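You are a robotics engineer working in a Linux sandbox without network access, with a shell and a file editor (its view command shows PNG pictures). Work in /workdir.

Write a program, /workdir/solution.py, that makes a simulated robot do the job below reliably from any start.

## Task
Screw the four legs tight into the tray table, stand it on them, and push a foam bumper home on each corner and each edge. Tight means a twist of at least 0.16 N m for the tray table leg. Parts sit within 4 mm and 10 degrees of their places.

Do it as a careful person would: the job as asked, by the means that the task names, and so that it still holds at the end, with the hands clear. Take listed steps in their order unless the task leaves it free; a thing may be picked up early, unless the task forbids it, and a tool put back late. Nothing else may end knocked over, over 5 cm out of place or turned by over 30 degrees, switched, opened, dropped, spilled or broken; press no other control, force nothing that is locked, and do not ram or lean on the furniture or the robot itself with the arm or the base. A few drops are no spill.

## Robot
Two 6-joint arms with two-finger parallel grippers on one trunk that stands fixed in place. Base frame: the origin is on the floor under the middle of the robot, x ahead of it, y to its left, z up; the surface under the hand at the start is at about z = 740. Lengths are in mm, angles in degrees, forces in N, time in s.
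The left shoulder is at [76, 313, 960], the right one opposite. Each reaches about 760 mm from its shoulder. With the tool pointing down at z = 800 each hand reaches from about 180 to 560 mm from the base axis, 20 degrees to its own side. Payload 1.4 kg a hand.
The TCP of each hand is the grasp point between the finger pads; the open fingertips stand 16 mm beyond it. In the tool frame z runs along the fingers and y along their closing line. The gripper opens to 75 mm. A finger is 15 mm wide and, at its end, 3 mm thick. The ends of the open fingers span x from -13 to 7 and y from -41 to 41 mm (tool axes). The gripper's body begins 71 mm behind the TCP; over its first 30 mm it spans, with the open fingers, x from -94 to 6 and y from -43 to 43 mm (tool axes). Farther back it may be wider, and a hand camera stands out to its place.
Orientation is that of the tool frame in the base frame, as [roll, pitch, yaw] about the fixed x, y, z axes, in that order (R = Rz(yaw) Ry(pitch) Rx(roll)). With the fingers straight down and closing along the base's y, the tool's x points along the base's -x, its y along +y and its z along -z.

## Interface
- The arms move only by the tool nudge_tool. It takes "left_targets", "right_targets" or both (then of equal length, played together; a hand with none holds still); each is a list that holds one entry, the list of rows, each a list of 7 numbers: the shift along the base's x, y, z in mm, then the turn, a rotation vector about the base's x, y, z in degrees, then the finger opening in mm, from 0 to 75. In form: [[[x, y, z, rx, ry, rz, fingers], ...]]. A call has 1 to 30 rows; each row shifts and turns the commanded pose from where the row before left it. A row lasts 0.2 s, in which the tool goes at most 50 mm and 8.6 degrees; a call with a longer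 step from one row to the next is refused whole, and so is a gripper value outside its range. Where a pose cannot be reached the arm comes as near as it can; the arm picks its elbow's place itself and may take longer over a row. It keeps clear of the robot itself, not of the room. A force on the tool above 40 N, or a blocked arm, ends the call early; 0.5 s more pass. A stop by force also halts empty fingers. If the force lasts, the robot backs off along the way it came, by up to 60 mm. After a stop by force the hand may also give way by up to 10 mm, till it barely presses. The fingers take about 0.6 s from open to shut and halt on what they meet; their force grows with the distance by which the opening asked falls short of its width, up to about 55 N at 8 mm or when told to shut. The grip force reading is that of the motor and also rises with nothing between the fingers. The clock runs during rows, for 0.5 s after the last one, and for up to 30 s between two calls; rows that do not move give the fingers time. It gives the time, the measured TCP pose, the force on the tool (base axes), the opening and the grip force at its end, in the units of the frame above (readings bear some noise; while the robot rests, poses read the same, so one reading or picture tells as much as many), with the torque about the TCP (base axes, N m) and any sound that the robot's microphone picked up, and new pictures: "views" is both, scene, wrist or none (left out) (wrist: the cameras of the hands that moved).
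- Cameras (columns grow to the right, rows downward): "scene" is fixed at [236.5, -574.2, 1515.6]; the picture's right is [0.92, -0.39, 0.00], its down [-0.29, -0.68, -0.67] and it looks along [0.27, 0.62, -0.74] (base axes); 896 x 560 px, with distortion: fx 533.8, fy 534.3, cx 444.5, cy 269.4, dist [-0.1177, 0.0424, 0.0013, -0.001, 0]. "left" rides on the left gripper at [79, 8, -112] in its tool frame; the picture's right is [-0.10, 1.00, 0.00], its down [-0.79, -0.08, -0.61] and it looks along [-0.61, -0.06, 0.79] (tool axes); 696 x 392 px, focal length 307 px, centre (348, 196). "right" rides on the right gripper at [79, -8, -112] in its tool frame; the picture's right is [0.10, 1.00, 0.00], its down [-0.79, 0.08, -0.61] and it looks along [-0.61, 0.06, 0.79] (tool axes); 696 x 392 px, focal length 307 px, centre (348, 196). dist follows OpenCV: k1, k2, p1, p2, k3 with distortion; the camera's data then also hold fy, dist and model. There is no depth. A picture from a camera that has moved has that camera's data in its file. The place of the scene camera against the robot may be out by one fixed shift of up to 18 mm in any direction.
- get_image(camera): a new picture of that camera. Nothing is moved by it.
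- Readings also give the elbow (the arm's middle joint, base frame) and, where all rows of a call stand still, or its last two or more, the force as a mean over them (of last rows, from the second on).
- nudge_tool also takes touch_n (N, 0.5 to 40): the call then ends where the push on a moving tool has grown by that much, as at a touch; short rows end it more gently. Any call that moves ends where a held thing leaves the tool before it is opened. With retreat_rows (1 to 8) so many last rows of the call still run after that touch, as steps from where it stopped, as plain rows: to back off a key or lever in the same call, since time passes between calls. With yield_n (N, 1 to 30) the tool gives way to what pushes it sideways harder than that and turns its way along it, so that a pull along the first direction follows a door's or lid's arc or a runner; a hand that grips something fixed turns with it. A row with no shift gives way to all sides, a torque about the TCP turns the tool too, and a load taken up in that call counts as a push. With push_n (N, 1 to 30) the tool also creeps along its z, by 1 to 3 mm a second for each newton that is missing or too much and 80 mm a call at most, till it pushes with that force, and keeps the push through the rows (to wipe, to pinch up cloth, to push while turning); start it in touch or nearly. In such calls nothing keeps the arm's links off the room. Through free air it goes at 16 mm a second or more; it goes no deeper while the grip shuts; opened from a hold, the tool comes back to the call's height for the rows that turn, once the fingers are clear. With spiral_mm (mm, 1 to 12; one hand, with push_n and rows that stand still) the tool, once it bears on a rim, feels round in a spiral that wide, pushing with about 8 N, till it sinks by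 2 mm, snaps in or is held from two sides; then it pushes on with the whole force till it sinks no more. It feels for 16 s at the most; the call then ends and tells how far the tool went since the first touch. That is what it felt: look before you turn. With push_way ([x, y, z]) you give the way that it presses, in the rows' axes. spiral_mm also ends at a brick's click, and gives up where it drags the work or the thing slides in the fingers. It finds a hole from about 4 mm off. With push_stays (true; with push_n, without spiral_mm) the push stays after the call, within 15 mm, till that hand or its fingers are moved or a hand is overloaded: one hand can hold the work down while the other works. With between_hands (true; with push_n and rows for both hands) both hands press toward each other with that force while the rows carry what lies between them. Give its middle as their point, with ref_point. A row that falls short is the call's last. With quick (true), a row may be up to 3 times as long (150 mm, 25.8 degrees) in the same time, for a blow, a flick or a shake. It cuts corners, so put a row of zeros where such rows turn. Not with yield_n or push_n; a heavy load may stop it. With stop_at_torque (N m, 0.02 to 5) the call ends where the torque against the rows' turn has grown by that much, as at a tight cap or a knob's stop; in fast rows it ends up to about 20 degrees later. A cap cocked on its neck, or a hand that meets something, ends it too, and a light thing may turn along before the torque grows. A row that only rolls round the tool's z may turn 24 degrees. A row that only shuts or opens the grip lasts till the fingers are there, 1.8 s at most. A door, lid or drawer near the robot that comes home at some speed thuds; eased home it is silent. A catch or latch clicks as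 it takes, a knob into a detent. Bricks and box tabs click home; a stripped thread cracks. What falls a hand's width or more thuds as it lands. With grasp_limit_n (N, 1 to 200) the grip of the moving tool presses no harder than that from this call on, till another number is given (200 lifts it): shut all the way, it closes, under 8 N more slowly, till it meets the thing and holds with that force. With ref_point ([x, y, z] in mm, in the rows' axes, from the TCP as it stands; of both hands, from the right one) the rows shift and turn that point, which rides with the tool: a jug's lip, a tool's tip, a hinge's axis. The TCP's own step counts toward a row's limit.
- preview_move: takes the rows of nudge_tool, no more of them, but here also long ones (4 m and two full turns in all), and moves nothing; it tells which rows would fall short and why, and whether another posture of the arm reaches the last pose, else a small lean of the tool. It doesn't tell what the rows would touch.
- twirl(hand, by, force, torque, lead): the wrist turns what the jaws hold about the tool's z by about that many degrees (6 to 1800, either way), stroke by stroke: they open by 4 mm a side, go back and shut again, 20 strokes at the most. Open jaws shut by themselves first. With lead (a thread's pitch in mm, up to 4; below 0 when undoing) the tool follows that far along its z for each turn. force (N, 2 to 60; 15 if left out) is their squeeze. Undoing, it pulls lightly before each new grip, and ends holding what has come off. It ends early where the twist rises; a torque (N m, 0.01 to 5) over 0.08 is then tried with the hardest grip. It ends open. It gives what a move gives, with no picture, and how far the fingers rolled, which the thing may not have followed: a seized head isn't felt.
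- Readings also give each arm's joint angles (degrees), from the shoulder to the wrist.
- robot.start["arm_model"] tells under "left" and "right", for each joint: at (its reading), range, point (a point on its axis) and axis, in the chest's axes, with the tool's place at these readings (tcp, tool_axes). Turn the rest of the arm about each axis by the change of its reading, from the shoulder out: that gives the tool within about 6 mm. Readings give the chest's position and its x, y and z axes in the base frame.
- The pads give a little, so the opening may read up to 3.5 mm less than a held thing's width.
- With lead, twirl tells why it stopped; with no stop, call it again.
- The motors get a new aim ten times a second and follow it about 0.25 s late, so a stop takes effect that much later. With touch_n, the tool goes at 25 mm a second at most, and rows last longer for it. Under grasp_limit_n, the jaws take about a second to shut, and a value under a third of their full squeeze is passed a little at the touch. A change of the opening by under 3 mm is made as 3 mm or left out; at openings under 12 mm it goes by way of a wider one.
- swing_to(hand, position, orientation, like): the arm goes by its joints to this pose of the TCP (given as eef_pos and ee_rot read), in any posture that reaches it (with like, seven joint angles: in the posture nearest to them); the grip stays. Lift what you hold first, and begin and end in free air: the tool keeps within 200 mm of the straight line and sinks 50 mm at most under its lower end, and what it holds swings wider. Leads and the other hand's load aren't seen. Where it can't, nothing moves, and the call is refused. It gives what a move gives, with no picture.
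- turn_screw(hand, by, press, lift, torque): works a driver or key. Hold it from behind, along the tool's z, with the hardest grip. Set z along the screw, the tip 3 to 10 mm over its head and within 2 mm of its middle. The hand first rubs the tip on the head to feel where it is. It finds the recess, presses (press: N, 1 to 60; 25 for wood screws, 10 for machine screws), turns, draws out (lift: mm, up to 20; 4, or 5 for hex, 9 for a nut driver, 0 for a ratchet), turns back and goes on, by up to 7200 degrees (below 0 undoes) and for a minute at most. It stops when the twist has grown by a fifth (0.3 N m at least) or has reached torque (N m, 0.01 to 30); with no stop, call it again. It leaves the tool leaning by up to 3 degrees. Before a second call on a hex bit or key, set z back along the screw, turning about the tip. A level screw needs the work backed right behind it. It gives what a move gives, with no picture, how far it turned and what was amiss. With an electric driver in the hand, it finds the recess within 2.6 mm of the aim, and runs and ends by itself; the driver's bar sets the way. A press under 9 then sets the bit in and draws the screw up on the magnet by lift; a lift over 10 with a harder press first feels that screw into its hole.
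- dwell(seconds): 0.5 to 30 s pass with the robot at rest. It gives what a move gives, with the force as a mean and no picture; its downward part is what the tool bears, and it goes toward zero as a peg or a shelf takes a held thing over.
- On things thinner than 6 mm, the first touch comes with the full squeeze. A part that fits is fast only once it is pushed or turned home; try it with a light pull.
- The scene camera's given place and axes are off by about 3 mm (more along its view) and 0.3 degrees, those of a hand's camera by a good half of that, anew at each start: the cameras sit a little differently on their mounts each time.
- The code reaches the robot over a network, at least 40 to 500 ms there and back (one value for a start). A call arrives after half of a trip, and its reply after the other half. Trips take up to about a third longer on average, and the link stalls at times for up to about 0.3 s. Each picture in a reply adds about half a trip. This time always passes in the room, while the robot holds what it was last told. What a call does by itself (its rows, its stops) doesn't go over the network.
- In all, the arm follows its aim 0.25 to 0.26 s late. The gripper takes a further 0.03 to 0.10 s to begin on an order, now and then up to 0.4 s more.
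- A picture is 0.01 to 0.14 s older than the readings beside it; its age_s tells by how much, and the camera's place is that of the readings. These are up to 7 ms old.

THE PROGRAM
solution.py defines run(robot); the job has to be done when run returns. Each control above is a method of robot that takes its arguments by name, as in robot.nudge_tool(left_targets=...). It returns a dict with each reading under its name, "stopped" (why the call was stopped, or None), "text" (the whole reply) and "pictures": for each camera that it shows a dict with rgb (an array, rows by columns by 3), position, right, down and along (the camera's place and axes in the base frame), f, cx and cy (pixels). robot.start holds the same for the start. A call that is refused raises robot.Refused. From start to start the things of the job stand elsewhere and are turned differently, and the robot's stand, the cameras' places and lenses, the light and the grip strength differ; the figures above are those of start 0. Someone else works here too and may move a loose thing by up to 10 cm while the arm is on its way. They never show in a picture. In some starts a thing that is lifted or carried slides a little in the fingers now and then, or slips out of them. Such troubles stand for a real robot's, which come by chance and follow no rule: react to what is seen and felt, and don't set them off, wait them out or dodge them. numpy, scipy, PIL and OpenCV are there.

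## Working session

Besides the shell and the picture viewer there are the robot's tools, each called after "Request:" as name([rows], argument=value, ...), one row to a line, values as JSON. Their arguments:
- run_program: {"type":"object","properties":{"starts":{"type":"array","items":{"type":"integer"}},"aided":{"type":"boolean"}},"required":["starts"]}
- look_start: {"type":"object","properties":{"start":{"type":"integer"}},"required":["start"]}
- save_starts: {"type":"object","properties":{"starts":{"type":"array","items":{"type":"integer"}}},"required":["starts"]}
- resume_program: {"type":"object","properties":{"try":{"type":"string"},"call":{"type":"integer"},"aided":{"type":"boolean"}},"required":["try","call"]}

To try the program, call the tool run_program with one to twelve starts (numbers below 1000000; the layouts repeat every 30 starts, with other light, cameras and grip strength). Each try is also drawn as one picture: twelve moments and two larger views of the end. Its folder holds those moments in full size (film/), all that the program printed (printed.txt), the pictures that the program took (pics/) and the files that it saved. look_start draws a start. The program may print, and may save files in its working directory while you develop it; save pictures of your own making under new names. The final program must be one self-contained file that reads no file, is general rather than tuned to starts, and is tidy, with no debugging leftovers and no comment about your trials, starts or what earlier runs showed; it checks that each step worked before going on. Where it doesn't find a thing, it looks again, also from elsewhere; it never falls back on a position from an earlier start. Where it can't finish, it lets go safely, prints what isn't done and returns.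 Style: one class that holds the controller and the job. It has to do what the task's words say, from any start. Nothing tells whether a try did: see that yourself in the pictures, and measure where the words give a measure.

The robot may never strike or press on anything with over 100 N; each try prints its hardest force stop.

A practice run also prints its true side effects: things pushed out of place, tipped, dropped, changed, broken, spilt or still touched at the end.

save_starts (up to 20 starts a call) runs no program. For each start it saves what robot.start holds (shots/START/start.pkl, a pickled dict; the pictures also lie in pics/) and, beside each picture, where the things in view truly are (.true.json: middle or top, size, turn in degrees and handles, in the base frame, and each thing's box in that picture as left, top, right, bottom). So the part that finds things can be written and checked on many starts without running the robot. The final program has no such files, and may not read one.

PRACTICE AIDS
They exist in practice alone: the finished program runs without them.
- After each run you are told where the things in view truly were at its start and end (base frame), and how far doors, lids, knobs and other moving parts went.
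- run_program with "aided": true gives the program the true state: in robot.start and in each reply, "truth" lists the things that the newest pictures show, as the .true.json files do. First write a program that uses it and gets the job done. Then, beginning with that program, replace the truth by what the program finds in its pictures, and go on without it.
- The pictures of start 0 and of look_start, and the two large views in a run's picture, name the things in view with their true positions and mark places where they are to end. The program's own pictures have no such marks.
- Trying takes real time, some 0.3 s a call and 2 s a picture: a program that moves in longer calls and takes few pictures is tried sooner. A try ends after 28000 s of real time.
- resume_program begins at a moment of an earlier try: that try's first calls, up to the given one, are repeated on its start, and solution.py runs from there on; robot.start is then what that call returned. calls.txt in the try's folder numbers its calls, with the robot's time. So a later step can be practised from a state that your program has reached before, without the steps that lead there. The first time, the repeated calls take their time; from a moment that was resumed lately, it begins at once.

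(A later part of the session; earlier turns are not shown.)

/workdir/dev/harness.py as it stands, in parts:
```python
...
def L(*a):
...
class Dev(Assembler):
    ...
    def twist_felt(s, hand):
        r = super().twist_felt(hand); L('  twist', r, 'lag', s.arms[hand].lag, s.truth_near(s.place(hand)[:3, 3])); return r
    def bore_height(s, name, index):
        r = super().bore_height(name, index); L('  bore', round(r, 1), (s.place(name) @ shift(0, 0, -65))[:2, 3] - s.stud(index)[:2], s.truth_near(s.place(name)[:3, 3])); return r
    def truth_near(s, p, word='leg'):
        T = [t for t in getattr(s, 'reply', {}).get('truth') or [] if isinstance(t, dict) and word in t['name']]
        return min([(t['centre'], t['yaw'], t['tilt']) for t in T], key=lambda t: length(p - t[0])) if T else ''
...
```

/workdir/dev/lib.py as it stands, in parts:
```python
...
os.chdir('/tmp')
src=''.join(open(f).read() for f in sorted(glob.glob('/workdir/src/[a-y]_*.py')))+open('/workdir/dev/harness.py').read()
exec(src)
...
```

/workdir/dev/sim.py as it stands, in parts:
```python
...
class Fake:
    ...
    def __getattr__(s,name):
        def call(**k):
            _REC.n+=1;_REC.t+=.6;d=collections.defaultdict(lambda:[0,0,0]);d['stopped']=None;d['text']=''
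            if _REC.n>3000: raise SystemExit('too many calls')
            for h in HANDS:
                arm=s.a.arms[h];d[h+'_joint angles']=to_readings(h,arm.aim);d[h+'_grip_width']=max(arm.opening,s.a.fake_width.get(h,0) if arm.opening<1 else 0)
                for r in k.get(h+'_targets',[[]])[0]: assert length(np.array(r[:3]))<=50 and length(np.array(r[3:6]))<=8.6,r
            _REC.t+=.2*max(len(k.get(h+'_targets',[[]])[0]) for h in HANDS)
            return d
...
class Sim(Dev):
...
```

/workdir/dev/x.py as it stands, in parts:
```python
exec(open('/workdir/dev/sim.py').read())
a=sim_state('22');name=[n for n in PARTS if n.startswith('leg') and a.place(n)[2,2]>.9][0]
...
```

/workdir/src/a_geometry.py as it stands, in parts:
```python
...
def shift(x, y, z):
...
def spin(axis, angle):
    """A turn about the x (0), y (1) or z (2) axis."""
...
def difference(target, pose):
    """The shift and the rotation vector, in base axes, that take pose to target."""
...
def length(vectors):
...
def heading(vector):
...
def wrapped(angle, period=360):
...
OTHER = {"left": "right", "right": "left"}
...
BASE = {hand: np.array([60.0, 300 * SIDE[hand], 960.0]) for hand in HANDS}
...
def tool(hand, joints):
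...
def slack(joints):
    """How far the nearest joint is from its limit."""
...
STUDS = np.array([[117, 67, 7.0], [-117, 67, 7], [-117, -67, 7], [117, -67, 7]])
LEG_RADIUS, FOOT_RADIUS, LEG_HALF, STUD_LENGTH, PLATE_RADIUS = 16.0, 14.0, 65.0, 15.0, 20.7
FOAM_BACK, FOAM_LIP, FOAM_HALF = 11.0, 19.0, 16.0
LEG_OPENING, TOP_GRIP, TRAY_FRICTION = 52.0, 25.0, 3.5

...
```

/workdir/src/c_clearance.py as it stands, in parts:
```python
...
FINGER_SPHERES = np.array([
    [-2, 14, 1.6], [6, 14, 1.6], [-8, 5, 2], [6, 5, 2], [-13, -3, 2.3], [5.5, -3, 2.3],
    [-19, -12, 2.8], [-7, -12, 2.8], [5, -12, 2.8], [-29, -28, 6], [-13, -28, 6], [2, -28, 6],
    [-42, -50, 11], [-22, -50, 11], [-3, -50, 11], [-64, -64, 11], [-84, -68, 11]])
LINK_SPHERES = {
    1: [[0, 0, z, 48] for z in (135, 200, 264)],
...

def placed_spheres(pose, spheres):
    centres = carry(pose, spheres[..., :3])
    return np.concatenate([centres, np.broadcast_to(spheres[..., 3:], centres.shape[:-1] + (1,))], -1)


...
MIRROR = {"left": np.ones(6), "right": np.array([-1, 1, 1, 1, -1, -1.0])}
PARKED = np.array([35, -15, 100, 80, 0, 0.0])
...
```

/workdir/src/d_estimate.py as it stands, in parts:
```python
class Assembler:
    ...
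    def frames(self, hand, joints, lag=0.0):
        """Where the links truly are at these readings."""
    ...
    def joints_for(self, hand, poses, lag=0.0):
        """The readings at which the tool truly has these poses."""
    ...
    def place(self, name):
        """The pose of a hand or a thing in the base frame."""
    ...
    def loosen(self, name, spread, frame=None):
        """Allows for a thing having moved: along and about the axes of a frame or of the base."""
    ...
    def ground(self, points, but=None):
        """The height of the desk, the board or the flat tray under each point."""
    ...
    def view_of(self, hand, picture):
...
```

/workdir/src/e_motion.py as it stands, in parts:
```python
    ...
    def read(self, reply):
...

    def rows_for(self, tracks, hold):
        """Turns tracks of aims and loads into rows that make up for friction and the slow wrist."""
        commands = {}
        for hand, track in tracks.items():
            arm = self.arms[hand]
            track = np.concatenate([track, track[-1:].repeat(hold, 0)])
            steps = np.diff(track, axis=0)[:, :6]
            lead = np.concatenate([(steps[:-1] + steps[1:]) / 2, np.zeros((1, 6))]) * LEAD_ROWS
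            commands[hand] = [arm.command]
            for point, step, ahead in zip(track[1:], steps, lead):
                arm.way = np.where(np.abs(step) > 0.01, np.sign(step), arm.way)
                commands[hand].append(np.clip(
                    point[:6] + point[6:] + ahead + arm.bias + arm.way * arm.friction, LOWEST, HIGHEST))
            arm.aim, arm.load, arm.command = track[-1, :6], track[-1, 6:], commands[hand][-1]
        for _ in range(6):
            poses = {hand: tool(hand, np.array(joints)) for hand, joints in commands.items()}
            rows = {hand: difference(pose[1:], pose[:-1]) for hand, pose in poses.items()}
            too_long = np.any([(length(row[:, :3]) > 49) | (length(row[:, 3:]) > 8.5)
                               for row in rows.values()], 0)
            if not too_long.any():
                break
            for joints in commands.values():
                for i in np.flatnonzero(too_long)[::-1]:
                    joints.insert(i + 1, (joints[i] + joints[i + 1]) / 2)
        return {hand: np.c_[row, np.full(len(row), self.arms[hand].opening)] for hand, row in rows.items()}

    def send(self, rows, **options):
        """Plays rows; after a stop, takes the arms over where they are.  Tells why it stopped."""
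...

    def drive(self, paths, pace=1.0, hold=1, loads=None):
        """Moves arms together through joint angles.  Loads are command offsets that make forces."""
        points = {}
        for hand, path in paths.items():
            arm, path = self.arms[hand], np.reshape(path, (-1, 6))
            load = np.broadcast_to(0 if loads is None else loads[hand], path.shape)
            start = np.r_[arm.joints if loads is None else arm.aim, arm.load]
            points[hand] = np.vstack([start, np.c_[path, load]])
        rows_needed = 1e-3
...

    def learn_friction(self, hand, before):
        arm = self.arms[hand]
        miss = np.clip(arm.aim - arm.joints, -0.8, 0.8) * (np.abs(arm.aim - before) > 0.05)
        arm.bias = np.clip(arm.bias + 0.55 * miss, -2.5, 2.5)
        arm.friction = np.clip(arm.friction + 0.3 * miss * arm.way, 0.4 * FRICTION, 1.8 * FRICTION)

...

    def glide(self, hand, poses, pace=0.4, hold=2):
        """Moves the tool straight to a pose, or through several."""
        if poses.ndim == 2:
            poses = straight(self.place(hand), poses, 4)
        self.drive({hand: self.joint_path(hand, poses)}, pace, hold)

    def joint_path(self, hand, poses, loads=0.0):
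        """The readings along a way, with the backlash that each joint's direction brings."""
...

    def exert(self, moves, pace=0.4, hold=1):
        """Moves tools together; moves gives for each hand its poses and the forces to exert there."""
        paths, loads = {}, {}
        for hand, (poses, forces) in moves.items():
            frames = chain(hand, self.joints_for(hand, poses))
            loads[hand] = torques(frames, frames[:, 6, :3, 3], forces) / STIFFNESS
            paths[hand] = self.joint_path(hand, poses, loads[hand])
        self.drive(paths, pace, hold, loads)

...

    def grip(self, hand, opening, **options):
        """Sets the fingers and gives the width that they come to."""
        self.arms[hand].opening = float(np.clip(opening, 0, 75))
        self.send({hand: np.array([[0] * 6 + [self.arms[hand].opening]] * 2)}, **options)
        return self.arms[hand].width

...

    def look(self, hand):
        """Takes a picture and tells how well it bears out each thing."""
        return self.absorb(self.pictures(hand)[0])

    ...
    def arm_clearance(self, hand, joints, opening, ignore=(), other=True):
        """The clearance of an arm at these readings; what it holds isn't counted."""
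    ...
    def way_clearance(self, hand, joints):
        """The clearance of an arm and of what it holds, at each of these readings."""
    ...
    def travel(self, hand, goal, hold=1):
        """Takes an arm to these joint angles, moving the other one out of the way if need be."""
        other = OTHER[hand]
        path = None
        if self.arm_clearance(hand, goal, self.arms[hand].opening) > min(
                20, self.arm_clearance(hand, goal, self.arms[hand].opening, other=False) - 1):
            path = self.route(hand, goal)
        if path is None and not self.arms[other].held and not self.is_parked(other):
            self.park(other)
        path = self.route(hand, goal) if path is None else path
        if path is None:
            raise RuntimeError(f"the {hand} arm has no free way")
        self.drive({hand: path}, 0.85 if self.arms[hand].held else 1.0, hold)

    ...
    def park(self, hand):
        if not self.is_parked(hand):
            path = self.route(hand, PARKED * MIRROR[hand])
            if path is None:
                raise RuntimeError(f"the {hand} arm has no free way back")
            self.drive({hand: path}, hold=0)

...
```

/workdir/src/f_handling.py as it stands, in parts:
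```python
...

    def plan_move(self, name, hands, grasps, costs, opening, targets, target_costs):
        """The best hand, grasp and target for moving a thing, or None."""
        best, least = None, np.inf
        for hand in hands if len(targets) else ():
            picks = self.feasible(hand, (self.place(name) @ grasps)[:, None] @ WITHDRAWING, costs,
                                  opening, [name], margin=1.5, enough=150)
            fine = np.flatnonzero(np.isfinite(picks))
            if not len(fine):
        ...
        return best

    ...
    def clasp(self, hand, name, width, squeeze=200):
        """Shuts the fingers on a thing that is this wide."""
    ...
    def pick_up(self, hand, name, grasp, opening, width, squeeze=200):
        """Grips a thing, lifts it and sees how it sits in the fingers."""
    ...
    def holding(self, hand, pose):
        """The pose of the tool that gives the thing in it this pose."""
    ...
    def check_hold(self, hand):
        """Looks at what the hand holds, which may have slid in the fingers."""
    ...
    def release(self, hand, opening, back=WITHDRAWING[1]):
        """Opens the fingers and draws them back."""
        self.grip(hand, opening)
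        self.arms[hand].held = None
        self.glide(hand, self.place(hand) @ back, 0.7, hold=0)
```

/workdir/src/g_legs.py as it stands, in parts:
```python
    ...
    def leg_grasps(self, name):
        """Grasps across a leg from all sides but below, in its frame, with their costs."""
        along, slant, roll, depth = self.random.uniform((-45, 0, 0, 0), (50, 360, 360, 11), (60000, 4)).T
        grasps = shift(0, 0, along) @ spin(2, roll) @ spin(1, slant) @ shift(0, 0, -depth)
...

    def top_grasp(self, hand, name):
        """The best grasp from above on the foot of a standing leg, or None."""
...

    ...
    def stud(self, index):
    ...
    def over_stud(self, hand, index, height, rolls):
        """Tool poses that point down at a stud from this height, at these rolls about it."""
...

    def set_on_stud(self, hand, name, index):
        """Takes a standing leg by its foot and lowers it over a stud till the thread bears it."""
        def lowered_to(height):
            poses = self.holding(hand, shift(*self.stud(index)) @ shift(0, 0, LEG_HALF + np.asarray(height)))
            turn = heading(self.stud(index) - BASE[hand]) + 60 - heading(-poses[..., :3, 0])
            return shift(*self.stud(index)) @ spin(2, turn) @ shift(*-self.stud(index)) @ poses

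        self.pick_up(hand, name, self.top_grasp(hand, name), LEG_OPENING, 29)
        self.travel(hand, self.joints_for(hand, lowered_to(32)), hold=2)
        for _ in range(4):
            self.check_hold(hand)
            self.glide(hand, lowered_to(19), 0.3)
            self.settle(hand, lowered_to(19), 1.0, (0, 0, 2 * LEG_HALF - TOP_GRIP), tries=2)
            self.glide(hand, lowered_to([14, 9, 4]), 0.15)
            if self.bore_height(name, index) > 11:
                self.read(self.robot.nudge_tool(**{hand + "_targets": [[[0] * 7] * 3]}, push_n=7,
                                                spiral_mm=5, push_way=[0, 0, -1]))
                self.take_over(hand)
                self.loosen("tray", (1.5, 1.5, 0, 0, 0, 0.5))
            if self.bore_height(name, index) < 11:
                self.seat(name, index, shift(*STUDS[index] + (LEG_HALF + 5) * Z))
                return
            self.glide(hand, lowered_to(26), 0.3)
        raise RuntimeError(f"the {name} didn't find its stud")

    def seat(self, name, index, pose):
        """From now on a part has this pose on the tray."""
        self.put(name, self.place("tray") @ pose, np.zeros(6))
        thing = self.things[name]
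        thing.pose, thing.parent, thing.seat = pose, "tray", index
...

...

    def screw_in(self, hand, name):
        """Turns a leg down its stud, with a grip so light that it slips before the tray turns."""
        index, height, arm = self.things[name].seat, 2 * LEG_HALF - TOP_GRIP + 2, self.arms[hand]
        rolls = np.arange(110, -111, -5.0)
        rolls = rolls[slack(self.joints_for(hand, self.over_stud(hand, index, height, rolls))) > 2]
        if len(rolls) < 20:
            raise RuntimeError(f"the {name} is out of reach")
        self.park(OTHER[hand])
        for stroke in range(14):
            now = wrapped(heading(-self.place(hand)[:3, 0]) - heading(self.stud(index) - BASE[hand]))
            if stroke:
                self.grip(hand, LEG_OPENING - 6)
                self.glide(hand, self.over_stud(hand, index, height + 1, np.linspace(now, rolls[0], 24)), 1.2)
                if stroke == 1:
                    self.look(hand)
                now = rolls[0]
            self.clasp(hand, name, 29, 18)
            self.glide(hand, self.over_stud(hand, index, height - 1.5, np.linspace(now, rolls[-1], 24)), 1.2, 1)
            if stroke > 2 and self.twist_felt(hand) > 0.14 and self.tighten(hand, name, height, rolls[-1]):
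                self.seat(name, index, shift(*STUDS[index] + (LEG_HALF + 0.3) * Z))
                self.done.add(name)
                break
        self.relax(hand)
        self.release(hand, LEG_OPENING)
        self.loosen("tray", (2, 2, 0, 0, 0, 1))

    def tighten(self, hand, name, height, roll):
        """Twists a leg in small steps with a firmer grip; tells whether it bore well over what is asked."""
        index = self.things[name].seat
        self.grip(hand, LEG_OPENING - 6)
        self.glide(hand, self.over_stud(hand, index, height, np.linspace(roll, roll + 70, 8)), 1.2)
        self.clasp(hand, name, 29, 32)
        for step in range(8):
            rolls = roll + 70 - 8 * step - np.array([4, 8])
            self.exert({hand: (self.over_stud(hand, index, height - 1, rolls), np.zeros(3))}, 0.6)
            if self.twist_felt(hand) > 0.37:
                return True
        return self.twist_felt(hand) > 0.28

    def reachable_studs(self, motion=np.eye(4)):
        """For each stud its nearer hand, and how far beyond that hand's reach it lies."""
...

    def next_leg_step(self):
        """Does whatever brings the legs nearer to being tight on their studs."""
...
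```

Request:
resume_program(try="010_start22", call=12, aided=true)

```text
start 22: the program ran to its end; ended at 533 s after 153 calls; force stops 0; side effects: tray leg4 is still touched; picture: runs/015_start22/film.png
truly, at the start (base frame, mm): tray table top middle [360.0, 10.0, 760.0], turned -90.0 degrees; tray table leg middle [498.0, 287.0, 761.0], turned 95.0 degrees; tray table leg middle [468.0, 377.0, 761.0], turned -96.0 degrees; tray table leg middle [446.0, 215.0, 811.0], turned 16.0 degrees; tray table leg middle [507.0, 191.0, 762.0], turned -177.0 degrees; corner bumper middle [321.0, 244.0, 762.0], turned 45.0 degrees; corner bumper middle [321.0, 344.0, 762.0], turned 45.0 degrees; corner bumper middle [231.0, 244.0, 762.0], turned 45.0 degrees; corner bumper middle [231.0, 344.0, 762.0], turned 45.0 degrees; long edge bumper middle [360.0, -211.0, 762.0], turned 0.0 degrees; short edge bumper middle [280.0, -336.0, 762.0], turned 0.0 degrees; long edge bumper middle [360.0, -273.0, 762.0], turned 0.0 degrees; short edge bumper middle [440.0, -336.0, 762.0], turned 0.0 degrees; work board middle [360.0, 10.0, 743.0], turned -90.0 degrees; tray table leaflet middle [710.0, 101.0, 873.0], turned -87.0 degrees
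truly, at the end (base frame, mm): tray table top middle [352.0, 8.0, 760.0], turned -92.0 degrees; tray table leg middle [498.0, 287.0, 761.0], turned 95.0 degrees; tray table leg middle [468.0, 377.0, 762.0], turned -97.0 degrees; tray table leg middle [423.0, 122.0, 825.0], turned 59.0 degrees; tray table leg middle [414.0, -112.0, 825.0], turned -169.0 degrees; corner bumper middle [321.0, 244.0, 762.0], turned 45.0 degrees; corner bumper middle [321.0, 344.0, 762.0], turned 45.0 degrees; corner bumper middle [231.0, 244.0, 762.0], turned 45.0 degrees; corner bumper middle [231.0, 344.0, 762.0], turned 45.0 degrees; long edge bumper middle [360.0, -211.0, 762.0], turned 0.0 degrees; short edge bumper middle [280.0, -336.0, 762.0], turned 0.0 degrees; long edge bumper middle [360.0, -273.0, 762.0], turned 0.0 degrees; short edge bumper middle [440.0, -336.0, 762.0], turned 0.0 degrees; work board middle [360.0, 10.0, 743.0], turned -90.0 degrees; tray table leaflet middle [710.0, 101.0, 873.0], turned -87.0 degrees
~~~~~~~~~~~~~~~~~~~~~~^^^^^^^^^^^^
  File "solution.py", line 1642, in screw_in
    self.glide(hand, self.over_stud(hand, index, height - 1.5, np.linspace(now, rolls[-1], 24)), 1.2, 1)
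    ~~~~~~~~~~^^^^^^^^^^^^^^^^^^^^^^^^^^^^^^^^^^^^^^^^^^^^^^^^^^^^^^^^^^^^^^^^^^^^^^^^^^^^^^^^^^^^^^^^^^
  File "solution.py", line 1169, in glide
    self.drive({hand: self.joint_path(hand, poses)}, pace, hold)
    ~~~~~~~~~~^^^^^^^^^^^^^^^^^^^^^^^^^^^^^^^^^^^^^^^^^^^^^^^^^^
  File "solution.py", line 1139, in drive
    raise RuntimeError(f"a move was stopped: {stopped}")
RuntimeError: a move was stopped: stopped in row 15 (right hand): the held thing left the tool; the commanded pose is now the measured one

calls 165 time 532.6 cpu 6 wall 662
```

```bash
cd /workdir; grep -v -e '  grip' runs/015_start22/log.txt | cut -c1-230
```

```text
[12 0] MARK set_on_stud left leg 4 3
[12 0] MARK pick_up left leg 4 29
[14 39]   look left innov 3.4 0.38 let:37/0.50/0.53
[19 51]   look left innov 1.0 0.24 let:462/0.58/0.42 le4:260/0.97/0.94 le4(array([-1. , -0.1,  1.5]), 63.0, 1)
[22 56]   settle left 2.41 calls 2
[23 58]   bore 15.1 [ 5.1 -3.1] ([432.0, 125.0, 839.0], 62.0, 1)
[25 77]   bore 15.1 [ 4.3 -3.2] ([432.0, 125.0, 839.0], 62.0, 1)
[27 80]   look left innov 0.3 0.14 bod:554/0.79/0.54 let:466/0.60/0.46 le4:246/0.98/0.96 le4(array([-1. , -0.2,  2. ]), 61.0, 1)
[30 85]   settle left 0.79 calls 2
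[31 87]   bore 14.9 [ 3.4 -2.2] ([430.0, 126.0, 839.0], 62.0, 1)
[33 105]   bore 15.2 [ 3.1 -0.8] ([430.0, 126.0, 839.0], 62.0, 1)
[35 108]   look left innov 0.5 0.15 bod:555/0.81/0.57 let:453/0.58/0.53 le4:246/0.96/0.94 le4(array([-0.7,  0.5,  1.6]), 62.0, 1)
[38 113]   settle left 1.05 calls 2
[39 116]   bore 14.9 [ 3.8 -3. ] ([430.0, 126.0, 839.0], 62.0, 1)
[41 134]   bore 14.8 [ 3.6 -3.6] ([430.0, 126.0, 839.0], 62.0, 1)
[43 137]   look left innov 0.3 0.11 bod:558/0.80/0.57 let:465/0.57/0.49 le4:246/0.91/0.88 le4(array([-0.3, -0.5,  2.4]), 62.0, 0)
[46 142]   settle left 2.77 calls 2
[47 144]   bore 6.2 [ 0.7 -0.1] ([428.0, 127.0, 830.0], 62.0, 0)
[47 144]   bore 6.2 [ 0.7 -0.1] ([428.0, 127.0, 830.0], 62.0, 0)
[47 144] MARK screw_in left leg 4
[54 168]   look left innov 0.9 0.16 let:119/0.20/0.09 le4:441/0.78/0.57
[69 223]   twist 0.02 lag [-0.  -1.7  0.9 -1.1  0.3  0.3] ([427.0, 128.0, 827.0], -47.0, 0)
[75 245]   twist 0.02 lag [ 0.  -1.6  1.1 -1.4  0.4  0.2] ([427.0, 128.0, 827.0], 94.0, 0)
[81 267]   twist 0.04 lag [ 0.  -1.5  0.9 -1.2  0.3  0.4] ([427.0, 128.0, 826.0], -125.0, 0)
[87 289]   twist 0.23 lag [ 0.1 -1.8  1.3 -1.5 -0.3  1.7] ([428.0, 128.0, 825.0], 65.0, 0)
[87 289] MARK tighten left leg 4
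[91 298]   twist 0.55 lag [-0.3 -2.2  1.4 -0.9 -0.5  3.7] ([427.0, 128.0, 825.0], 62.0, 0)
[96 308]   look left innov 3.2 0.61 let:295/0.60/0.08 le4:376/0.64/0.56
[96 308] MARK stand_up leg 3 right
[96 308]   plan leg 3 left 3.9 slant 57 at [ -0.4   7.4 -10. ] to [360.9 -59.5 823.8] [0. 0. 1.]
[96 308] MARK pick_up left leg 3 30
[98 315]   look left innov 5.5 0.8 le4:228/0.69/0.47
[101 321] MARK set_down left
[104 332]   look left innov 5.6 0.78 try:725/0.74/0.48 let:285/0.46/0.43 le3:279/1.00/1.00 le3(array([-1.8,  3.6,  1.1]), 148.0, 0)
[107 338] MARK set_on_stud right leg 3 2
[107 338] MARK pick_up right leg 3 29
[111 355]   look right innov 1.2 0.29 le3:354/0.58/0.48
[116 366]   look right innov 1.2 0.26 le3:259/0.50/0.45 le3(array([ 0.7, -1.6,  0.5]), -170.0, 1)
[119 371]   settle right 2.46 calls 2
[120 374]   bore 6.2 [ 0.5 -1.3] ([426.0, -106.0, 830.0], -171.0, 0)
[120 374]   bore 6.2 [ 0.5 -1.3] ([426.0, -106.0, 830.0], -171.0, 0)
[120 374] MARK screw_in right leg 3
[126 393]   look right innov 0.9 0.13 le3:462/0.59/0.54 le4:458/0.81/0.53
[141 448]   twist 0.0 lag [ 0.2 -1.7  1.  -1.3  0.2  0.2] ([424.0, -107.0, 827.0], 77.0, 0)
[147 470]   twist 0.01 lag [ 0.4 -1.4  0.8 -1.3  0.2  0.3] ([425.0, -107.0, 827.0], -143.0, 0)
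[153 492]   twist 0.02 lag [ 0.4 -1.2  1.  -1.3  0.2  0.5] ([425.0, -107.0, 826.0], -3.0, 0)
[159 514]   twist 0.11 lag [ 0.3 -1.5  1.  -1.2 -0.2  1.2] ([425.0, -107.0, 825.0], -165.0, 0)
[164 532] STOPPED stopped in row 15 (right hand): the held thing left the tool; the commanded pose is now the measured one
[165 533] FAILED screw_in a move was stopped: stopped in row 15 (right hand): the held thing left the tool; the commanded pose is now the measured one
[165 533] Traceback (most recent call last):
  File "solution.py", line 1885, in run
    try: main(a)
         ~~~~^^^
  File "solution.py", line 1895, in main
    a.next_leg_step()
    ~~~~~~~~~~~~~~~^^
  File "solution.py", line 1690, in next_leg_step
    return self.screw_in(hand, name)
           ~~~~~~~~~~~~~^^^^^^^^^^^^
  File "solution.py", line 1869, in method
    try: return getattr(Assembler, name)(s, *a, **k)
                ~~~~~~~~~~~~~~~~~~~~~~~~^^^^^^^^^^^^
  File "solution.py", line 1642, in screw_in
    self.glide(hand, self.over_stud(hand, index, height - 1.5, np.linspace(now, rolls[-1], 24)), 1.2, 1)
    ~~~~~~~~~~^^^^^^^^^^^^^^^^^^^^^^^^^^^^^^^^^^^^^^^^^^^^^^^^^^^^^^^^^^^^^^^^^^^^^^^^^^^^^^^^^^^^^^^^^^
  File "solution.py", line 1169, in glide
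    self.drive({hand: self.joint_path(hand, poses)}, pace, hold)
    ~~~~~~~~~~^^^^^^^^^^^^^^^^^^^^^^^^^^^^^^^^^^^^^^^^^^^^^^^^^^
  File "solution.py", line 1139, in drive
    raise RuntimeError(f"a move was stopped: {stopped}")
RuntimeError: a move was stopped: stopped in row 15 (right hand): the held thing left the tool; the commanded pose is now the measured one

[165 533] MARK end
```

```bash
cd /workdir; cat dev/jl.py; python3 dev/jl.py 015_start22 left 18 47
```

```text
"""jl.py RUN hand n0 n1: commands and readings per call"""
exec(open('/workdir/dev/lib.py').read())
np.set_printoptions(precision=2,suppress=True,linewidth=200,formatter={'float':lambda v:f'{v:6.2f}'})
d=run_of(sys.argv[1]);h=sys.argv[2];P=None;q0=None;D=[];c0=None
for c in d['calls']:
    name,k=c['call'];E=shift(*c[h+'_eef_pos']);E[:3,:3]=Rotation.from_euler('xyz',c[h+'_ee_rot'],True).as_matrix();q=solve(h,E);qr=from_readings(h,c[h+'_joint angles']);D.append(np.r_[q-qr,difference(E,tool(h,qr))[:3]])
    if name=='swing_to' and k['hand']==h: P=shift(*k['position']);P[:3,:3]=Rotation.from_euler('xyz',k['orientation'],True).as_matrix()
    if P is None: continue
    rows=k.get(h+'_targets',[[]])[0]
    for r in rows: P=moved(P,r[:6])
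    cmd=solve(h,P)
    if int(sys.argv[3])<=c['n']<=int(sys.argv[4]) and q0 is not None and np.abs(cmd-c0).max()+np.abs(q-q0).max()>.01: print(c['n'],len(rows),'dc',cmd-c0,'dq',q-q0,'lag',cmd-q)
    q0,c0=q,cmd
print(np.mean(D,0),np.std(D,0))
26 5 dc [ -1.44  -3.10  -2.00   3.36  -2.44  -1.49] dq [ -1.01  -0.72  -1.01   2.57  -2.33  -0.93] lag [ -0.41  -2.19  -0.82   0.53  -0.31  -0.52]
27 1 dc [  0.00   0.00   0.00   0.00   0.00   0.00] dq [ -0.01   0.02  -0.08   0.06  -0.00  -0.01] lag [ -0.40  -2.21  -0.74   0.47  -0.31  -0.51]
28 4 dc [ -0.00  -0.16   2.50  -2.69   2.02  -0.18] dq [ -0.00  -0.42   1.62  -2.02   0.93  -0.05] lag [ -0.40  -1.95   0.14  -0.20   0.78  -0.63]
29 3 dc [  0.00   3.52  -1.44   1.47  -0.06  -0.15] dq [ -0.03   0.20   0.09   0.26   0.09  -0.16] lag [ -0.37   1.37  -1.39   1.01   0.64  -0.62]
30 3 dc [ -0.00   0.20  -0.46   0.44  -1.19   0.00] dq [ -0.01   0.69  -1.25   1.10  -0.28  -0.21] lag [ -0.35   0.87  -0.60   0.35  -0.27  -0.42]
31 8 dc [ -0.01   0.41   3.86  -4.51  -0.18  -0.04] dq [ -0.01  -0.33   1.52  -2.41  -0.01   0.03] lag [ -0.36   1.62   1.74  -1.75  -0.44  -0.48]
32 3 dc [  0.00   0.00   0.00   0.00   0.00   0.00] dq [  1.25   0.46  -0.25   0.23   1.06   1.04] lag [ -1.61   1.15   1.99  -1.98  -1.50  -1.53]
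33 0 dc [  1.61  -1.15  -1.99   1.98   1.50   1.53] dq [ -0.06  -0.19  -0.27   0.35   0.19  -0.08] lag [  0.06   0.19   0.27  -0.35  -0.19   0.08]
34 5 dc [ -1.57  -3.21  -2.13   3.25  -1.63  -1.41] dq [ -1.04  -0.75  -1.20   2.45  -1.43  -0.73] lag [ -0.48  -2.26  -0.66   0.44  -0.39  -0.61]
35 1 dc [  0.00   0.00   0.00   0.00   0.00   0.00] dq [ -0.04   0.05  -0.14   0.17  -0.06  -0.04] lag [ -0.44  -2.32  -0.52   0.28  -0.33  -0.57]
36 4 dc [ -0.06   3.78   2.54  -2.67   1.55  -0.06] dq [ -0.06   0.13   1.83  -2.04   0.42   0.01] lag [ -0.44   1.33   0.19  -0.35   0.80  -0.63]
37 3 dc [  0.00   0.25  -1.75   1.58   0.01   0.00] dq [ -0.02   0.48  -0.57   0.54  -0.06  -0.03] lag [ -0.42   1.11  -0.98   0.69   0.87  -0.61]
38 3 dc [ -0.00  -3.75  -0.21   0.25   0.00   0.00] dq [  0.05  -0.35  -0.42   0.41   0.01   0.05] lag [ -0.46  -2.29  -0.77   0.53   0.86  -0.66]
39 7 dc [ -0.01   4.33   3.53  -4.33  -0.01  -0.03] dq [ -0.12   0.30   0.87  -2.00   0.21  -0.01] lag [ -0.36   1.74   1.89  -1.80   0.65  -0.68]
40 3 dc [  0.00   0.00   0.00   0.00   0.00   0.00] dq [  1.50   0.34  -0.03  -0.08   1.60   1.14] lag [ -1.85   1.40   1.92  -1.72  -0.95  -1.82]
41 0 dc [  1.85  -1.40  -1.92   1.72   0.95   1.82] dq [ -0.09  -0.04  -0.38   0.39   0.13  -0.10] lag [  0.09   0.04   0.38  -0.39  -0.13   0.10]
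42 5 dc [ -1.82  -3.37  -2.35   3.72  -2.45  -1.89] dq [ -1.25  -1.16  -1.17   2.87  -2.25  -1.06] lag [ -0.49  -2.17  -0.80   0.47  -0.33  -0.72]
43 1 dc [  0.00   0.00   0.00   0.00   0.00   0.00] dq [ -0.05  -0.06   0.03  -0.03  -0.09  -0.04] lag [ -0.44  -2.12  -0.83   0.50  -0.25  -0.69]
44 4 dc [  0.64   4.49   2.67  -3.03   1.48   1.56] dq [  0.18   1.36   1.01  -2.01   0.54   0.43] lag [  0.02   1.02   0.84  -0.52   0.69   0.44]
45 3 dc [  0.00  -4.03  -1.73   1.71  -0.00  -0.12] dq [  0.09  -0.55  -0.33   0.66   0.03  -0.01] lag [ -0.07  -2.47  -0.55   0.53   0.66   0.34]
46 3 dc [ -0.51  -0.39   1.63  -0.06  -0.00  -0.00] dq [ -0.26  -1.01   0.57  -0.14   0.04  -0.05] lag [ -0.32  -1.85   0.50   0.62   0.62   0.38]
47 8 dc [  0.56   4.81   1.90  -4.20  -0.00  -0.05] dq [  0.25   1.51   1.68  -2.83  -0.00   0.04] lag [ -0.00   1.45   0.72  -0.76   0.62   0.30]
[ -0.02  -0.01  -0.01   0.01  -0.01  -0.02  -0.04  -0.05   0.04] [  0.05   0.05   0.07   0.05   0.04   0.06   0.21   0.26   0.24]
```

```bash
cd /workdir; python3 - <<'EOF'
import pickle
d=pickle.load(open('runs/015_start22/trace.pkl','rb'))
for c in d['calls'][-9:]:
    print(c['n'],c['call'][0],len(c['call'][1].get('right_targets',[[]])[0]),c['right_eef_pos'],c['right_grip_width'],c['right_finger_force'],c['right_ft_force'],c['right_ft_torque'],c['right_joint angles'][-1],[(t['centre'],t['yaw']) for t in c['truth'] if 'top' in t['name'] or 'leg' in t['name'] and t['centre'][1]<0])
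EOF
```

```text
157 nudge_tool 2 [425.1, -105.1, 875.0] 28.4 14.2 [1.6, 0.6, 0.2] [0.02, -0.05, 0.02] -101.1 [([358.0, 10.0, 760.0], -90.0), ([425.0, -107.0, 826.0], -3.0)]
158 nudge_tool 17 [423.9, -103.4, 871.6] 28.4 14.7 [2.2, 0.4, 0.2] [0.08, 0.21, 0.04] 2.1 [([358.0, 10.0, 760.0], -90.0), ([425.0, -107.0, 825.0], -111.0)]
159 nudge_tool 18 [427.2, -104.2, 871.1] 28.4 16.4 [2.5, 0.9, 0.6] [-0.06, 0.09, 0.11] 106.5 [([358.0, 11.0, 760.0], -90.0), ([425.0, -107.0, 825.0], -165.0)]
160 nudge_tool 2 [427.5, -104.1, 871.1] 46.4 0.0 [1.3, 1.5, 0.1] [-0.02, 0.03, 0.02] 107.0 [([358.0, 11.0, 760.0], -90.0), ([425.0, -107.0, 825.0], -165.0)]
161 nudge_tool 17 [424.8, -101.7, 874.1] 46.4 0.0 [2.9, 2.0, 1.3] [-0.01, 0.04, -0.04] 3.8 [([358.0, 11.0, 760.0], -90.0), ([425.0, -107.0, 825.0], -165.0)]
162 nudge_tool 19 [426.5, -104.7, 875.4] 46.4 0.1 [2.1, 1.9, -0.1] [0.01, -0.02, -0.01] -101.3 [([358.0, 11.0, 760.0], -90.0), ([425.0, -107.0, 825.0], -165.0)]
163 nudge_tool 2 [425.8, -105.1, 875.3] 28.4 13.5 [2.2, 1.6, 0.5] [0.0, -0.01, 0.0] -101.2 [([358.0, 11.0, 760.0], -90.0), ([425.0, -107.0, 825.0], -165.0)]
164 nudge_tool 17 [430.0, -96.1, 872.7] 7.9 1.3 [1.0, -1.3, -0.1] [0.0, 0.03, 0.0] -2.2 [([352.0, 8.0, 760.0], -92.0), ([415.0, -111.0, 825.0], -169.0)]
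165 swing_to 0 [431.6, -95.0, 873.0] 0.0 0.1 [0.7, -0.3, 0.3] [0.01, 0.06, -0.03] -2.0 [([352.0, 8.0, 760.0], -92.0), ([414.0, -112.0, 825.0], -169.0)]
```

View /workdir/runs/015_start22/film.png

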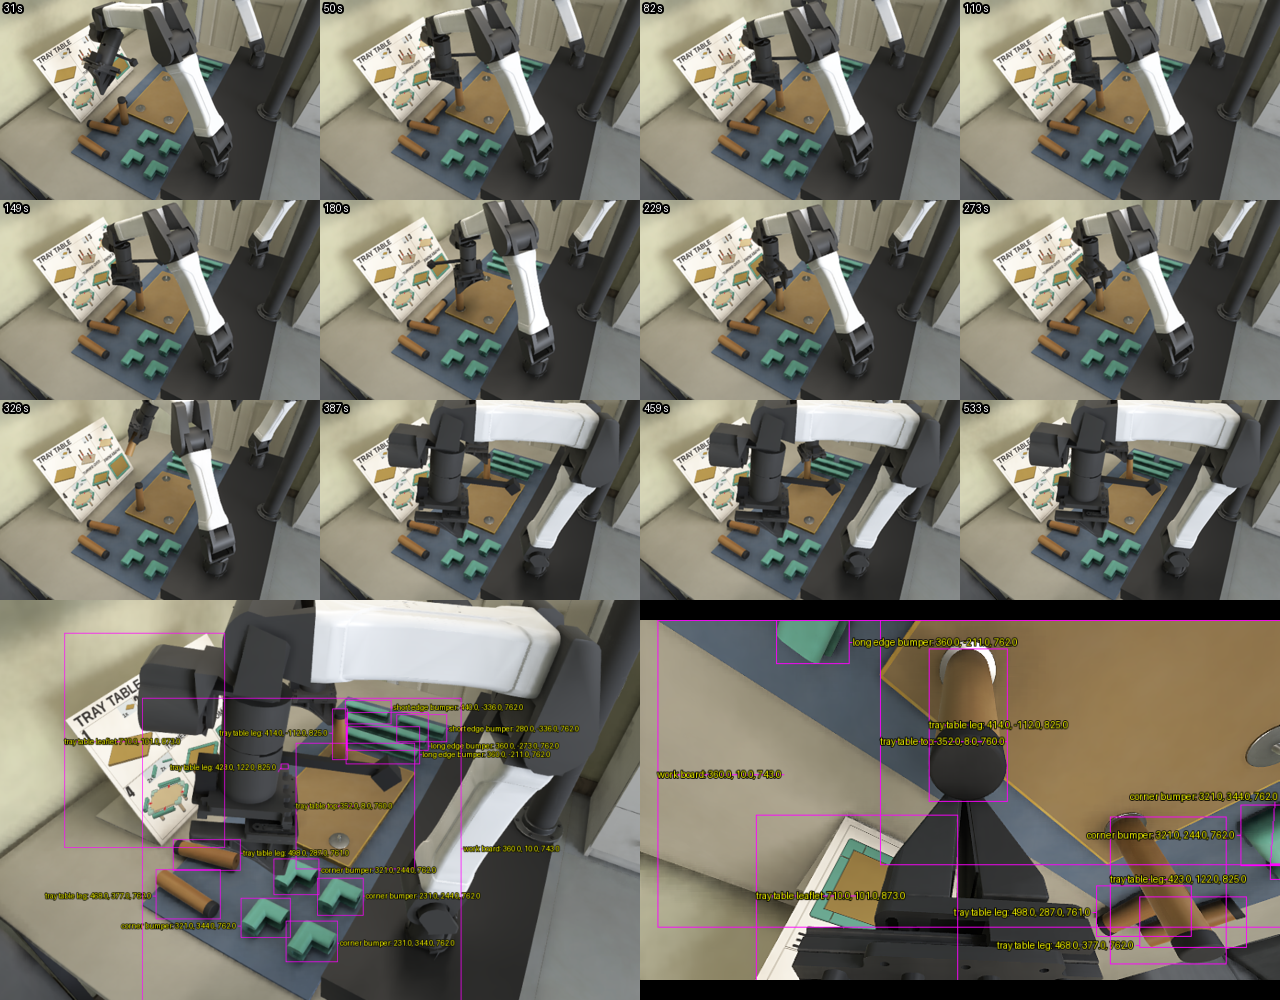

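```bash
cd /workdir; python3 - <<'EOF'
s=open('src/e_motion.py').read()
s=s.replace('''    def rows_for(self, tracks, hold):''','''    def rows_for(self, tracks, hold, stretch=1):''')
s=s.replace('''too_long = np.any([(length(row[:, :3]) > 49) | (length(row[:, 3:]) > 8.5)''','''too_long = np.any([(length(row[:, :3]) > 49 * stretch) | (length(row[:, 3:]) > 8.5 * stretch)''')
old=s[s.index("    def drive(self"):s.index("    def learn_friction")]
new='''    def drive(self, paths, pace=1.0, hold=1, loads=None, fingers=(None, None), **options):
        """Moves arms together through joint angles.

        Loads are command offsets that make forces; fingers are openings for before and after.
        """
        points = {}
        for hand, path in paths.items():
            arm, path = self.arms[hand], np.reshape(path, (-1, 6))
            load = np.broadcast_to(0 if loads is None else loads[hand], path.shape)
            start = np.r_[arm.joints if loads is None else arm.aim, arm.load]
            points[hand] = np.vstack([start, np.c_[path, load]])
            arm.opening = arm.opening if fingers[0] is None else float(fingers[0])
        rows_needed = 1e-3
        for hand, track in points.items():
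            poses = tool(hand, track[:, :6] + track[:, 6:])
            steps = difference(poses[1:], poses[:-1])
            rows_needed = np.maximum(rows_needed, np.max(
                [length(steps[:, :3]) / 38, length(steps[:, 3:]) / 6.5,
                 np.abs(np.diff(track, axis=0)).max(1) / 7], 0) / pace)
        clock = np.r_[0, np.cumsum(rows_needed)]
        parts, is_quick = int(np.ceil(clock[-1] / 23)), bool(pace > 1.1)
        before = {hand: self.arms[hand].joints for hand in paths}
        for part in range(parts):
            count = int(np.ceil(clock[-1] / parts * 1.1 + min(clock[-1], 1.5) - 0.3)) or 1
            speeds = np.minimum(np.minimum(np.arange(count) + 1, count - np.arange(count)), 2.5)
            times = (part + np.r_[0, np.cumsum(speeds)] / speeds.sum()) * clock[-1] / parts
            tracks = {hand: np.transpose([np.interp(times, clock, column) for column in track.T])
                      for hand, track in points.items()}
            rows = self.rows_for(tracks, hold if part == parts - 1 else 0, 3 if is_quick else 1)
            for hand in paths:
                if part == 0 and fingers[0] is not None:
                    rows[hand] = np.vstack([self.finger_row(hand, fingers[0]), rows[hand]])
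                if part == parts - 1 and fingers[1] is not None:
                    rows[hand] = np.vstack([rows[hand], self.finger_row(hand, fingers[1])])
            stopped = self.send(rows, **options, **({"quick": True} if is_quick else {}))
            if stopped:
                raise RuntimeError(f"a move was stopped: {stopped}")
        if loads is None and hold >= 2 and fingers[1] is None:
            for hand in paths:
                self.learn_friction(hand, before[hand])

'''
s=s.replace(old,new)
s=s.replace('''    def glide(self, hand, poses, pace=0.4, hold=2):''','''    def glide(self, hand, poses, pace=0.4, hold=2, **options):''')
s=s.replace("self.drive({hand: self.joint_path(hand, poses)}, pace, hold)","self.drive({hand: self.joint_path(hand, poses)}, pace, hold, **options)")
s=s.replace('''    def exert(self, moves, pace=0.4, hold=1):''','''    def exert(self, moves, pace=0.4, hold=1, **options):''')
s=s.replace("self.drive(paths, pace, hold, loads)","self.drive(paths, pace, hold, loads, **options)")
old=s[s.index("    def grip(self"):s.index("    def look(self")]
new='''    def finger_row(self, hand, opening):
        self.arms[hand].opening = float(opening)
        return np.array([[0] * 6 + [opening]], float)

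    def grip(self, hand, opening, **options):
        """Sets the fingers and gives the width that they come to."""
        self.send({hand: self.finger_row(hand, opening)}, **options)
        return self.arms[hand].width

    def pictures(self, *hands):
        self.send({hand: self.finger_row(hand, self.arms[hand].opening) for hand in hands}, views="wrist")
        return [self.view_of(hand, self.reply["pictures"][hand]) for hand in hands]

'''
s=s.replace(old,new)
s=s.replace("self.drive({hand: path}, 0.85 if self.arms[hand].held else 1.0, hold)","self.drive({hand: path}, 1.0 if self.arms[hand].held else 1.4, hold)")
s=s.replace("self.drive({hand: path}, hold=0)","self.drive({hand: path}, 1.4, hold=0)")
open('src/e_motion.py','w').write(s)

s=open('src/f_handling.py').read()
s=s.replace('''        self.grip(hand, opening)
        self.arms[hand].held = None
        self.glide(hand, self.place(hand) @ back, 0.7, hold=0)
''','''        self.arms[hand].held = None
        self.glide(hand, self.place(hand) @ back, 0.7, hold=0, fingers=(opening, None))
''')
s=s.replace('''    def plan_move(self''','''    def off_the_ground(self, name, grasps, opening):
        """How far each grasp has to be drawn back for the hand to stay off the ground."""
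        poses = self.place(name) @ grasps
        spheres = placed_spheres(poses, hand_spheres(opening))
        lowest = (spheres[..., 2] - spheres[..., 3] - self.ground(spheres[..., :3])).min(-1)
        return np.maximum(2.6 - lowest, 0) / np.maximum(-poses[:, 2, 2], 0.05)

    def plan_move(self''')
open('src/f_handling.py','w').write(s)

s=open('src/c_clearance.py').read()
old=s[s.index("LINK_SPHERES"):s.index("def placed_spheres")]
new='''BODY_SPHERES = np.array([[x, y, -86, 17] for x in (-79, -44, -9) for y in (-28, 0, 28)]
                        + [[-44, 0, -122, 34], [15, 0, -125, 16], [48, 0, -125, 16], [88, 0, -125, 30]])
LINK_SPHERES = {1: np.array([[0, 0, z, 48] for z in (135, 200, 264)]),
                2: np.array([[-60, 0, z, 40] for z in (20, 75, 130, 185, 240)]),
                3: np.array([[0, 0, 37, 38], [-35, 0, 70, 34], [0, 0, 74, 38]])}


def hand_spheres(opening):
    """The spheres, as rows of place and radius, that cover a hand; the fingers' come first."""
    x, z, radius = FINGER_SPHERES.T
    return np.concatenate([np.c_[x, side * (opening / 2 + radius), z, radius] for side in (-1, 1)]
                          + [BODY_SPHERES])


def arm_spheres(frames, opening):
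    groups = {6: hand_spheres(opening), **LINK_SPHERES}
    return np.concatenate([placed_spheres(frames[..., link, :, :], spheres)
                           for link, spheres in groups.items()], -2)


'''
s=s.replace(old,new)
open('src/c_clearance.py','w').write(s)

s=open('src/g_legs.py').read()
old=s[s.index("        along, slant, roll, depth"):s.index("    def top_grasp")]
new='''        along, slant, roll = self.random.uniform((-52, 0, 0), (52, 360, 360), (40000, 3)).T
        grasps = shift(0, 0, along) @ spin(2, roll) @ spin(1, slant)
        behind = (LEG_HALF + along * np.sign(grasps[:, 2, 2])) * np.abs(grasps[:, 2, 2])
        poses = self.place(name) @ grasps
        keep = (behind < 50) & (poses[:, 2, 2] < -0.3) & (np.abs(poses[:, 2, 1]) < 0.7)
        depth = self.off_the_ground(name, grasps[keep], LEG_OPENING)
        costs = depth / 8 + 4 * poses[keep, 2, 1] ** 2 + (along[keep] / 52) ** 4
        return (grasps[keep] @ shift(0, 0, -depth))[depth < 12], costs[depth < 12]

'''
s=s.replace(old,new)
old=s[s.index("    def set_on_stud"):s.index("    def seat(")]
new='''    def set_on_stud(self, hand, name, index):
        """Takes a standing leg by its foot and taps it down on a stud till it slips over."""
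        def lowered_to(height):
            poses = self.holding(hand, shift(*self.stud(index)) @ shift(0, 0, LEG_HALF + np.asarray(height)))
            turn = heading(self.stud(index) - BASE[hand]) + 70 - heading(-poses[..., :3, 0])
            return shift(*self.stud(index)) @ spin(2, turn) @ shift(*-self.stud(index)) @ poses

        self.pick_up(hand, name, self.top_grasp(hand, name), LEG_OPENING, 29)
        self.travel(hand, self.joints_for(hand, lowered_to(34)), hold=2)
        rings = [(0, 4), (1.4, 6), (2.7, 10)]
        for rings in (rings[:2], rings):
            self.check_hold(hand)
            correction, way = np.zeros(3), lowered_to([36, 36, 27, 18, 8.5])
            for spot in (radius * spin(2, 360 * i / count)[:3, 0] for radius, count in rings for i in range(count)):
                path = self.joints_for(hand, shift(*spot + correction) @ way)
                path[:, 4:], path[:2, 0] = self.arms[hand].aim[4:], path[:2, 0] + [-1.2, -0.6]
                self.drive({hand: path}, 0.22, 1, {hand: 0})
                miss = self.bore(name, index)
                if miss[2] < 12.5:
                    self.glide(hand, shift(0, 0, 1 - miss[2]) @ self.place(hand), 0.2, 1)
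                    if self.bore(name, index)[2] < 10:
                        self.seat(name, index, shift(*STUDS[index] + (LEG_HALF + 5) * Z))
                        self.things[name].turned = 0
                        return
                correction[:2] += 0.8 * np.clip(spot - miss, -6, 6)[:2]
            self.glide(hand, lowered_to(28), 0.3)
        raise RuntimeError(f"the {name} didn't find its stud")

'''
s=s.replace(old,new)
old=s[s.index("    def bore_height"):s.index("    def set_on_stud")]
new='''    def bore(self, name, index):
        """Where the bored end of a leg is, as seen from the foot of a stud."""
        return (self.place(name) @ shift(0, 0, -LEG_HALF))[:3, 3] - self.stud(index)

'''
s=s.replace(old,new)
old=s[s.index("    def screw_in"):s.index("    def reachable_studs")]
new='''    def screw_in(self, hand, name):
        """Turns a leg down its stud, the last of it in small steps, till it bears well over the twist asked."""
        leg = self.things[name]

        def turning(first, last, height=-1.5):
            return self.over_stud(hand, leg.seat, 2 * LEG_HALF - TOP_GRIP + 2 + height,
                                  np.linspace(first, last, int(abs(last - first) / 8) + 2)[1:])

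        rolls = np.arange(110, -111, -5.0)
        rolls = rolls[slack(self.joints_for(hand, self.over_stud(hand, leg.seat, 110, rolls))) > 2]
        if len(rolls) < 18:
            raise RuntimeError(f"the {name} is out of reach")
        self.park(OTHER[hand])
        roll = wrapped(heading(-self.place(hand)[:3, 0]) - heading(self.stud(leg.seat) - BASE[hand]))
        self.clasp(hand, name, 29, 28)
        twist = 0
        for step in range(90):
            if roll - rolls[-1] < 12:
                self.glide(hand, turning(roll, rolls[0], 1), 2.2, 1, fingers=(LEG_OPENING, 0))
                roll = rolls[0]
                if abs(self.arms[hand].width - 28) > 4:
                    self.things[name].lost = leg.turned < 300
                    raise RuntimeError(f"the {hand} hand lost the {name}")
            turn = min(max(THREAD - 35 - leg.turned, 5 if twist > 0.12 else 11), roll - rolls[-1])
            leg = self.things[name]
            leg.turned, roll = leg.turned + turn, roll - turn
            self.exert({hand: (turning(roll + turn, roll), np.zeros(3))}, 2 if turn > 12 else 0.7)
            twist = self.twist_felt(hand)
            if twist > 0.33 and turn < 12:
                self.seat(name, leg.seat, shift(*STUDS[leg.seat] + (LEG_HALF + 0.3) * Z))
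                self.done.add(name)
                break
            if twist > 0.2 and turn >= 12:
                leg.turned = max(leg.turned, THREAD)
        self.release(hand, LEG_OPENING)
        self.loosen("tray", (3, 3, 0, 0, 0, 1.5))

'''
s=s.replace(old,new)
open('src/g_legs.py','w').write(s)
s=open('src/a_geometry.py').read()
s=s.replace("LEG_OPENING, TOP_GRIP, TRAY_FRICTION = 52.0, 25.0, 3.5","LEG_OPENING, TOP_GRIP, TRAY_FRICTION, THREAD = 52.0, 25.0, 3.5, 4 * 360")
open('src/a_geometry.py','w').write(s)
s=open('dev/harness.py').read()
old=s[s.index("    def bore_height"):s.index("    def truth_near")]
s=s.replace(old,'''    def bore(s, name, index):
        r = super().bore(name, index); L('  bore', r, s.truth_near(s.place(name)[:3, 3])); return r
''')
open('dev/harness.py','w').write(s)
s=open('dev/sim.py').read()
s=s.replace("assert length(np.array(r[:3]))<=50 and length(np.array(r[3:6]))<=8.6,r","assert max(length(np.array(r[:3]))/50,length(np.array(r[3:6]))/8.6)<=(3 if k.get('quick') else 1),r")
open('dev/sim.py','w').write(s)
EOF
cat > dev/simx.py <<'EOF'
def _tw(s,hand): return 0.4*(s.things[s.arms[hand].held].turned>1440)
Sim.twist_felt=_tw
EOF
cat > dev/m_dbg.py <<'EOF'
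def main(a):
    try:
        for i in range(22): a.next_leg_step()
    except RuntimeError as e:
        h='left' if 'left' in str(e) else 'right';arm=a.arms[h];print(e,arm.joints,a.place(h)[:3,3],a.place(h)[:3,2],'gaps',a.way_clearance(h,np.array([arm.joints,PARKED*MIRROR[h]])),a.arm_clearance(h,np.array([arm.joints,PARKED*MIRROR[h]]),52,other=False),a.arms[OTHER[h]].joints)
EOF
python3 dev/sim.py m_dbg 8 17 19 14 16
```

```text
== 8 calls 369 pics 63 t 869 cpu 20
the left arm has no free way back [-46.4  20.  161.5 -72.8  -4.4  -2.8] [329.6  42.2 842.5] [ 0.7 -0.6 -0.3] gaps [ 3.  53.5] [ 9.1 53.5] [40.8 43.4 62.3 76.9  1.7 67.1]
== 17 calls 18 pics 4 t 40 cpu 2
the tray can't be slid into reach [ 6.1 27.6 85.7 68.2  1.5 56.6] [ 429.5 -224.9  910.6] [ 0. -0. -1.] gaps [11.4 50.1] [11.4 50.1] [ 35. -15. 100.  80.  -0.   0.]
== 19 calls 45 pics 6 t 128 cpu 2
no loose leg is within reach [37.3 44.3 58.3 76.5 -0.2 55. ] [385.9 -13.3 909.3] [-0. -0. -1.] gaps [11.2 48.8] [11.2 48.8] [ -7.8  33.4  89.1  44.  -21.6  22.7]
== 14 calls 146 pics 21 t 413 cpu 8
no loose leg is within reach [-35. -15. 100.  80.   0.  -0.] [ 234.  -399.  1043.1] [ 0.1 -0.1 -1. ] gaps [46.4 46.4] [46.4 46.4] [-25.9  63.6  39.6  49.3   0.1  54.7]
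== 16 calls 138 pics 20 t 389 cpu 10
```

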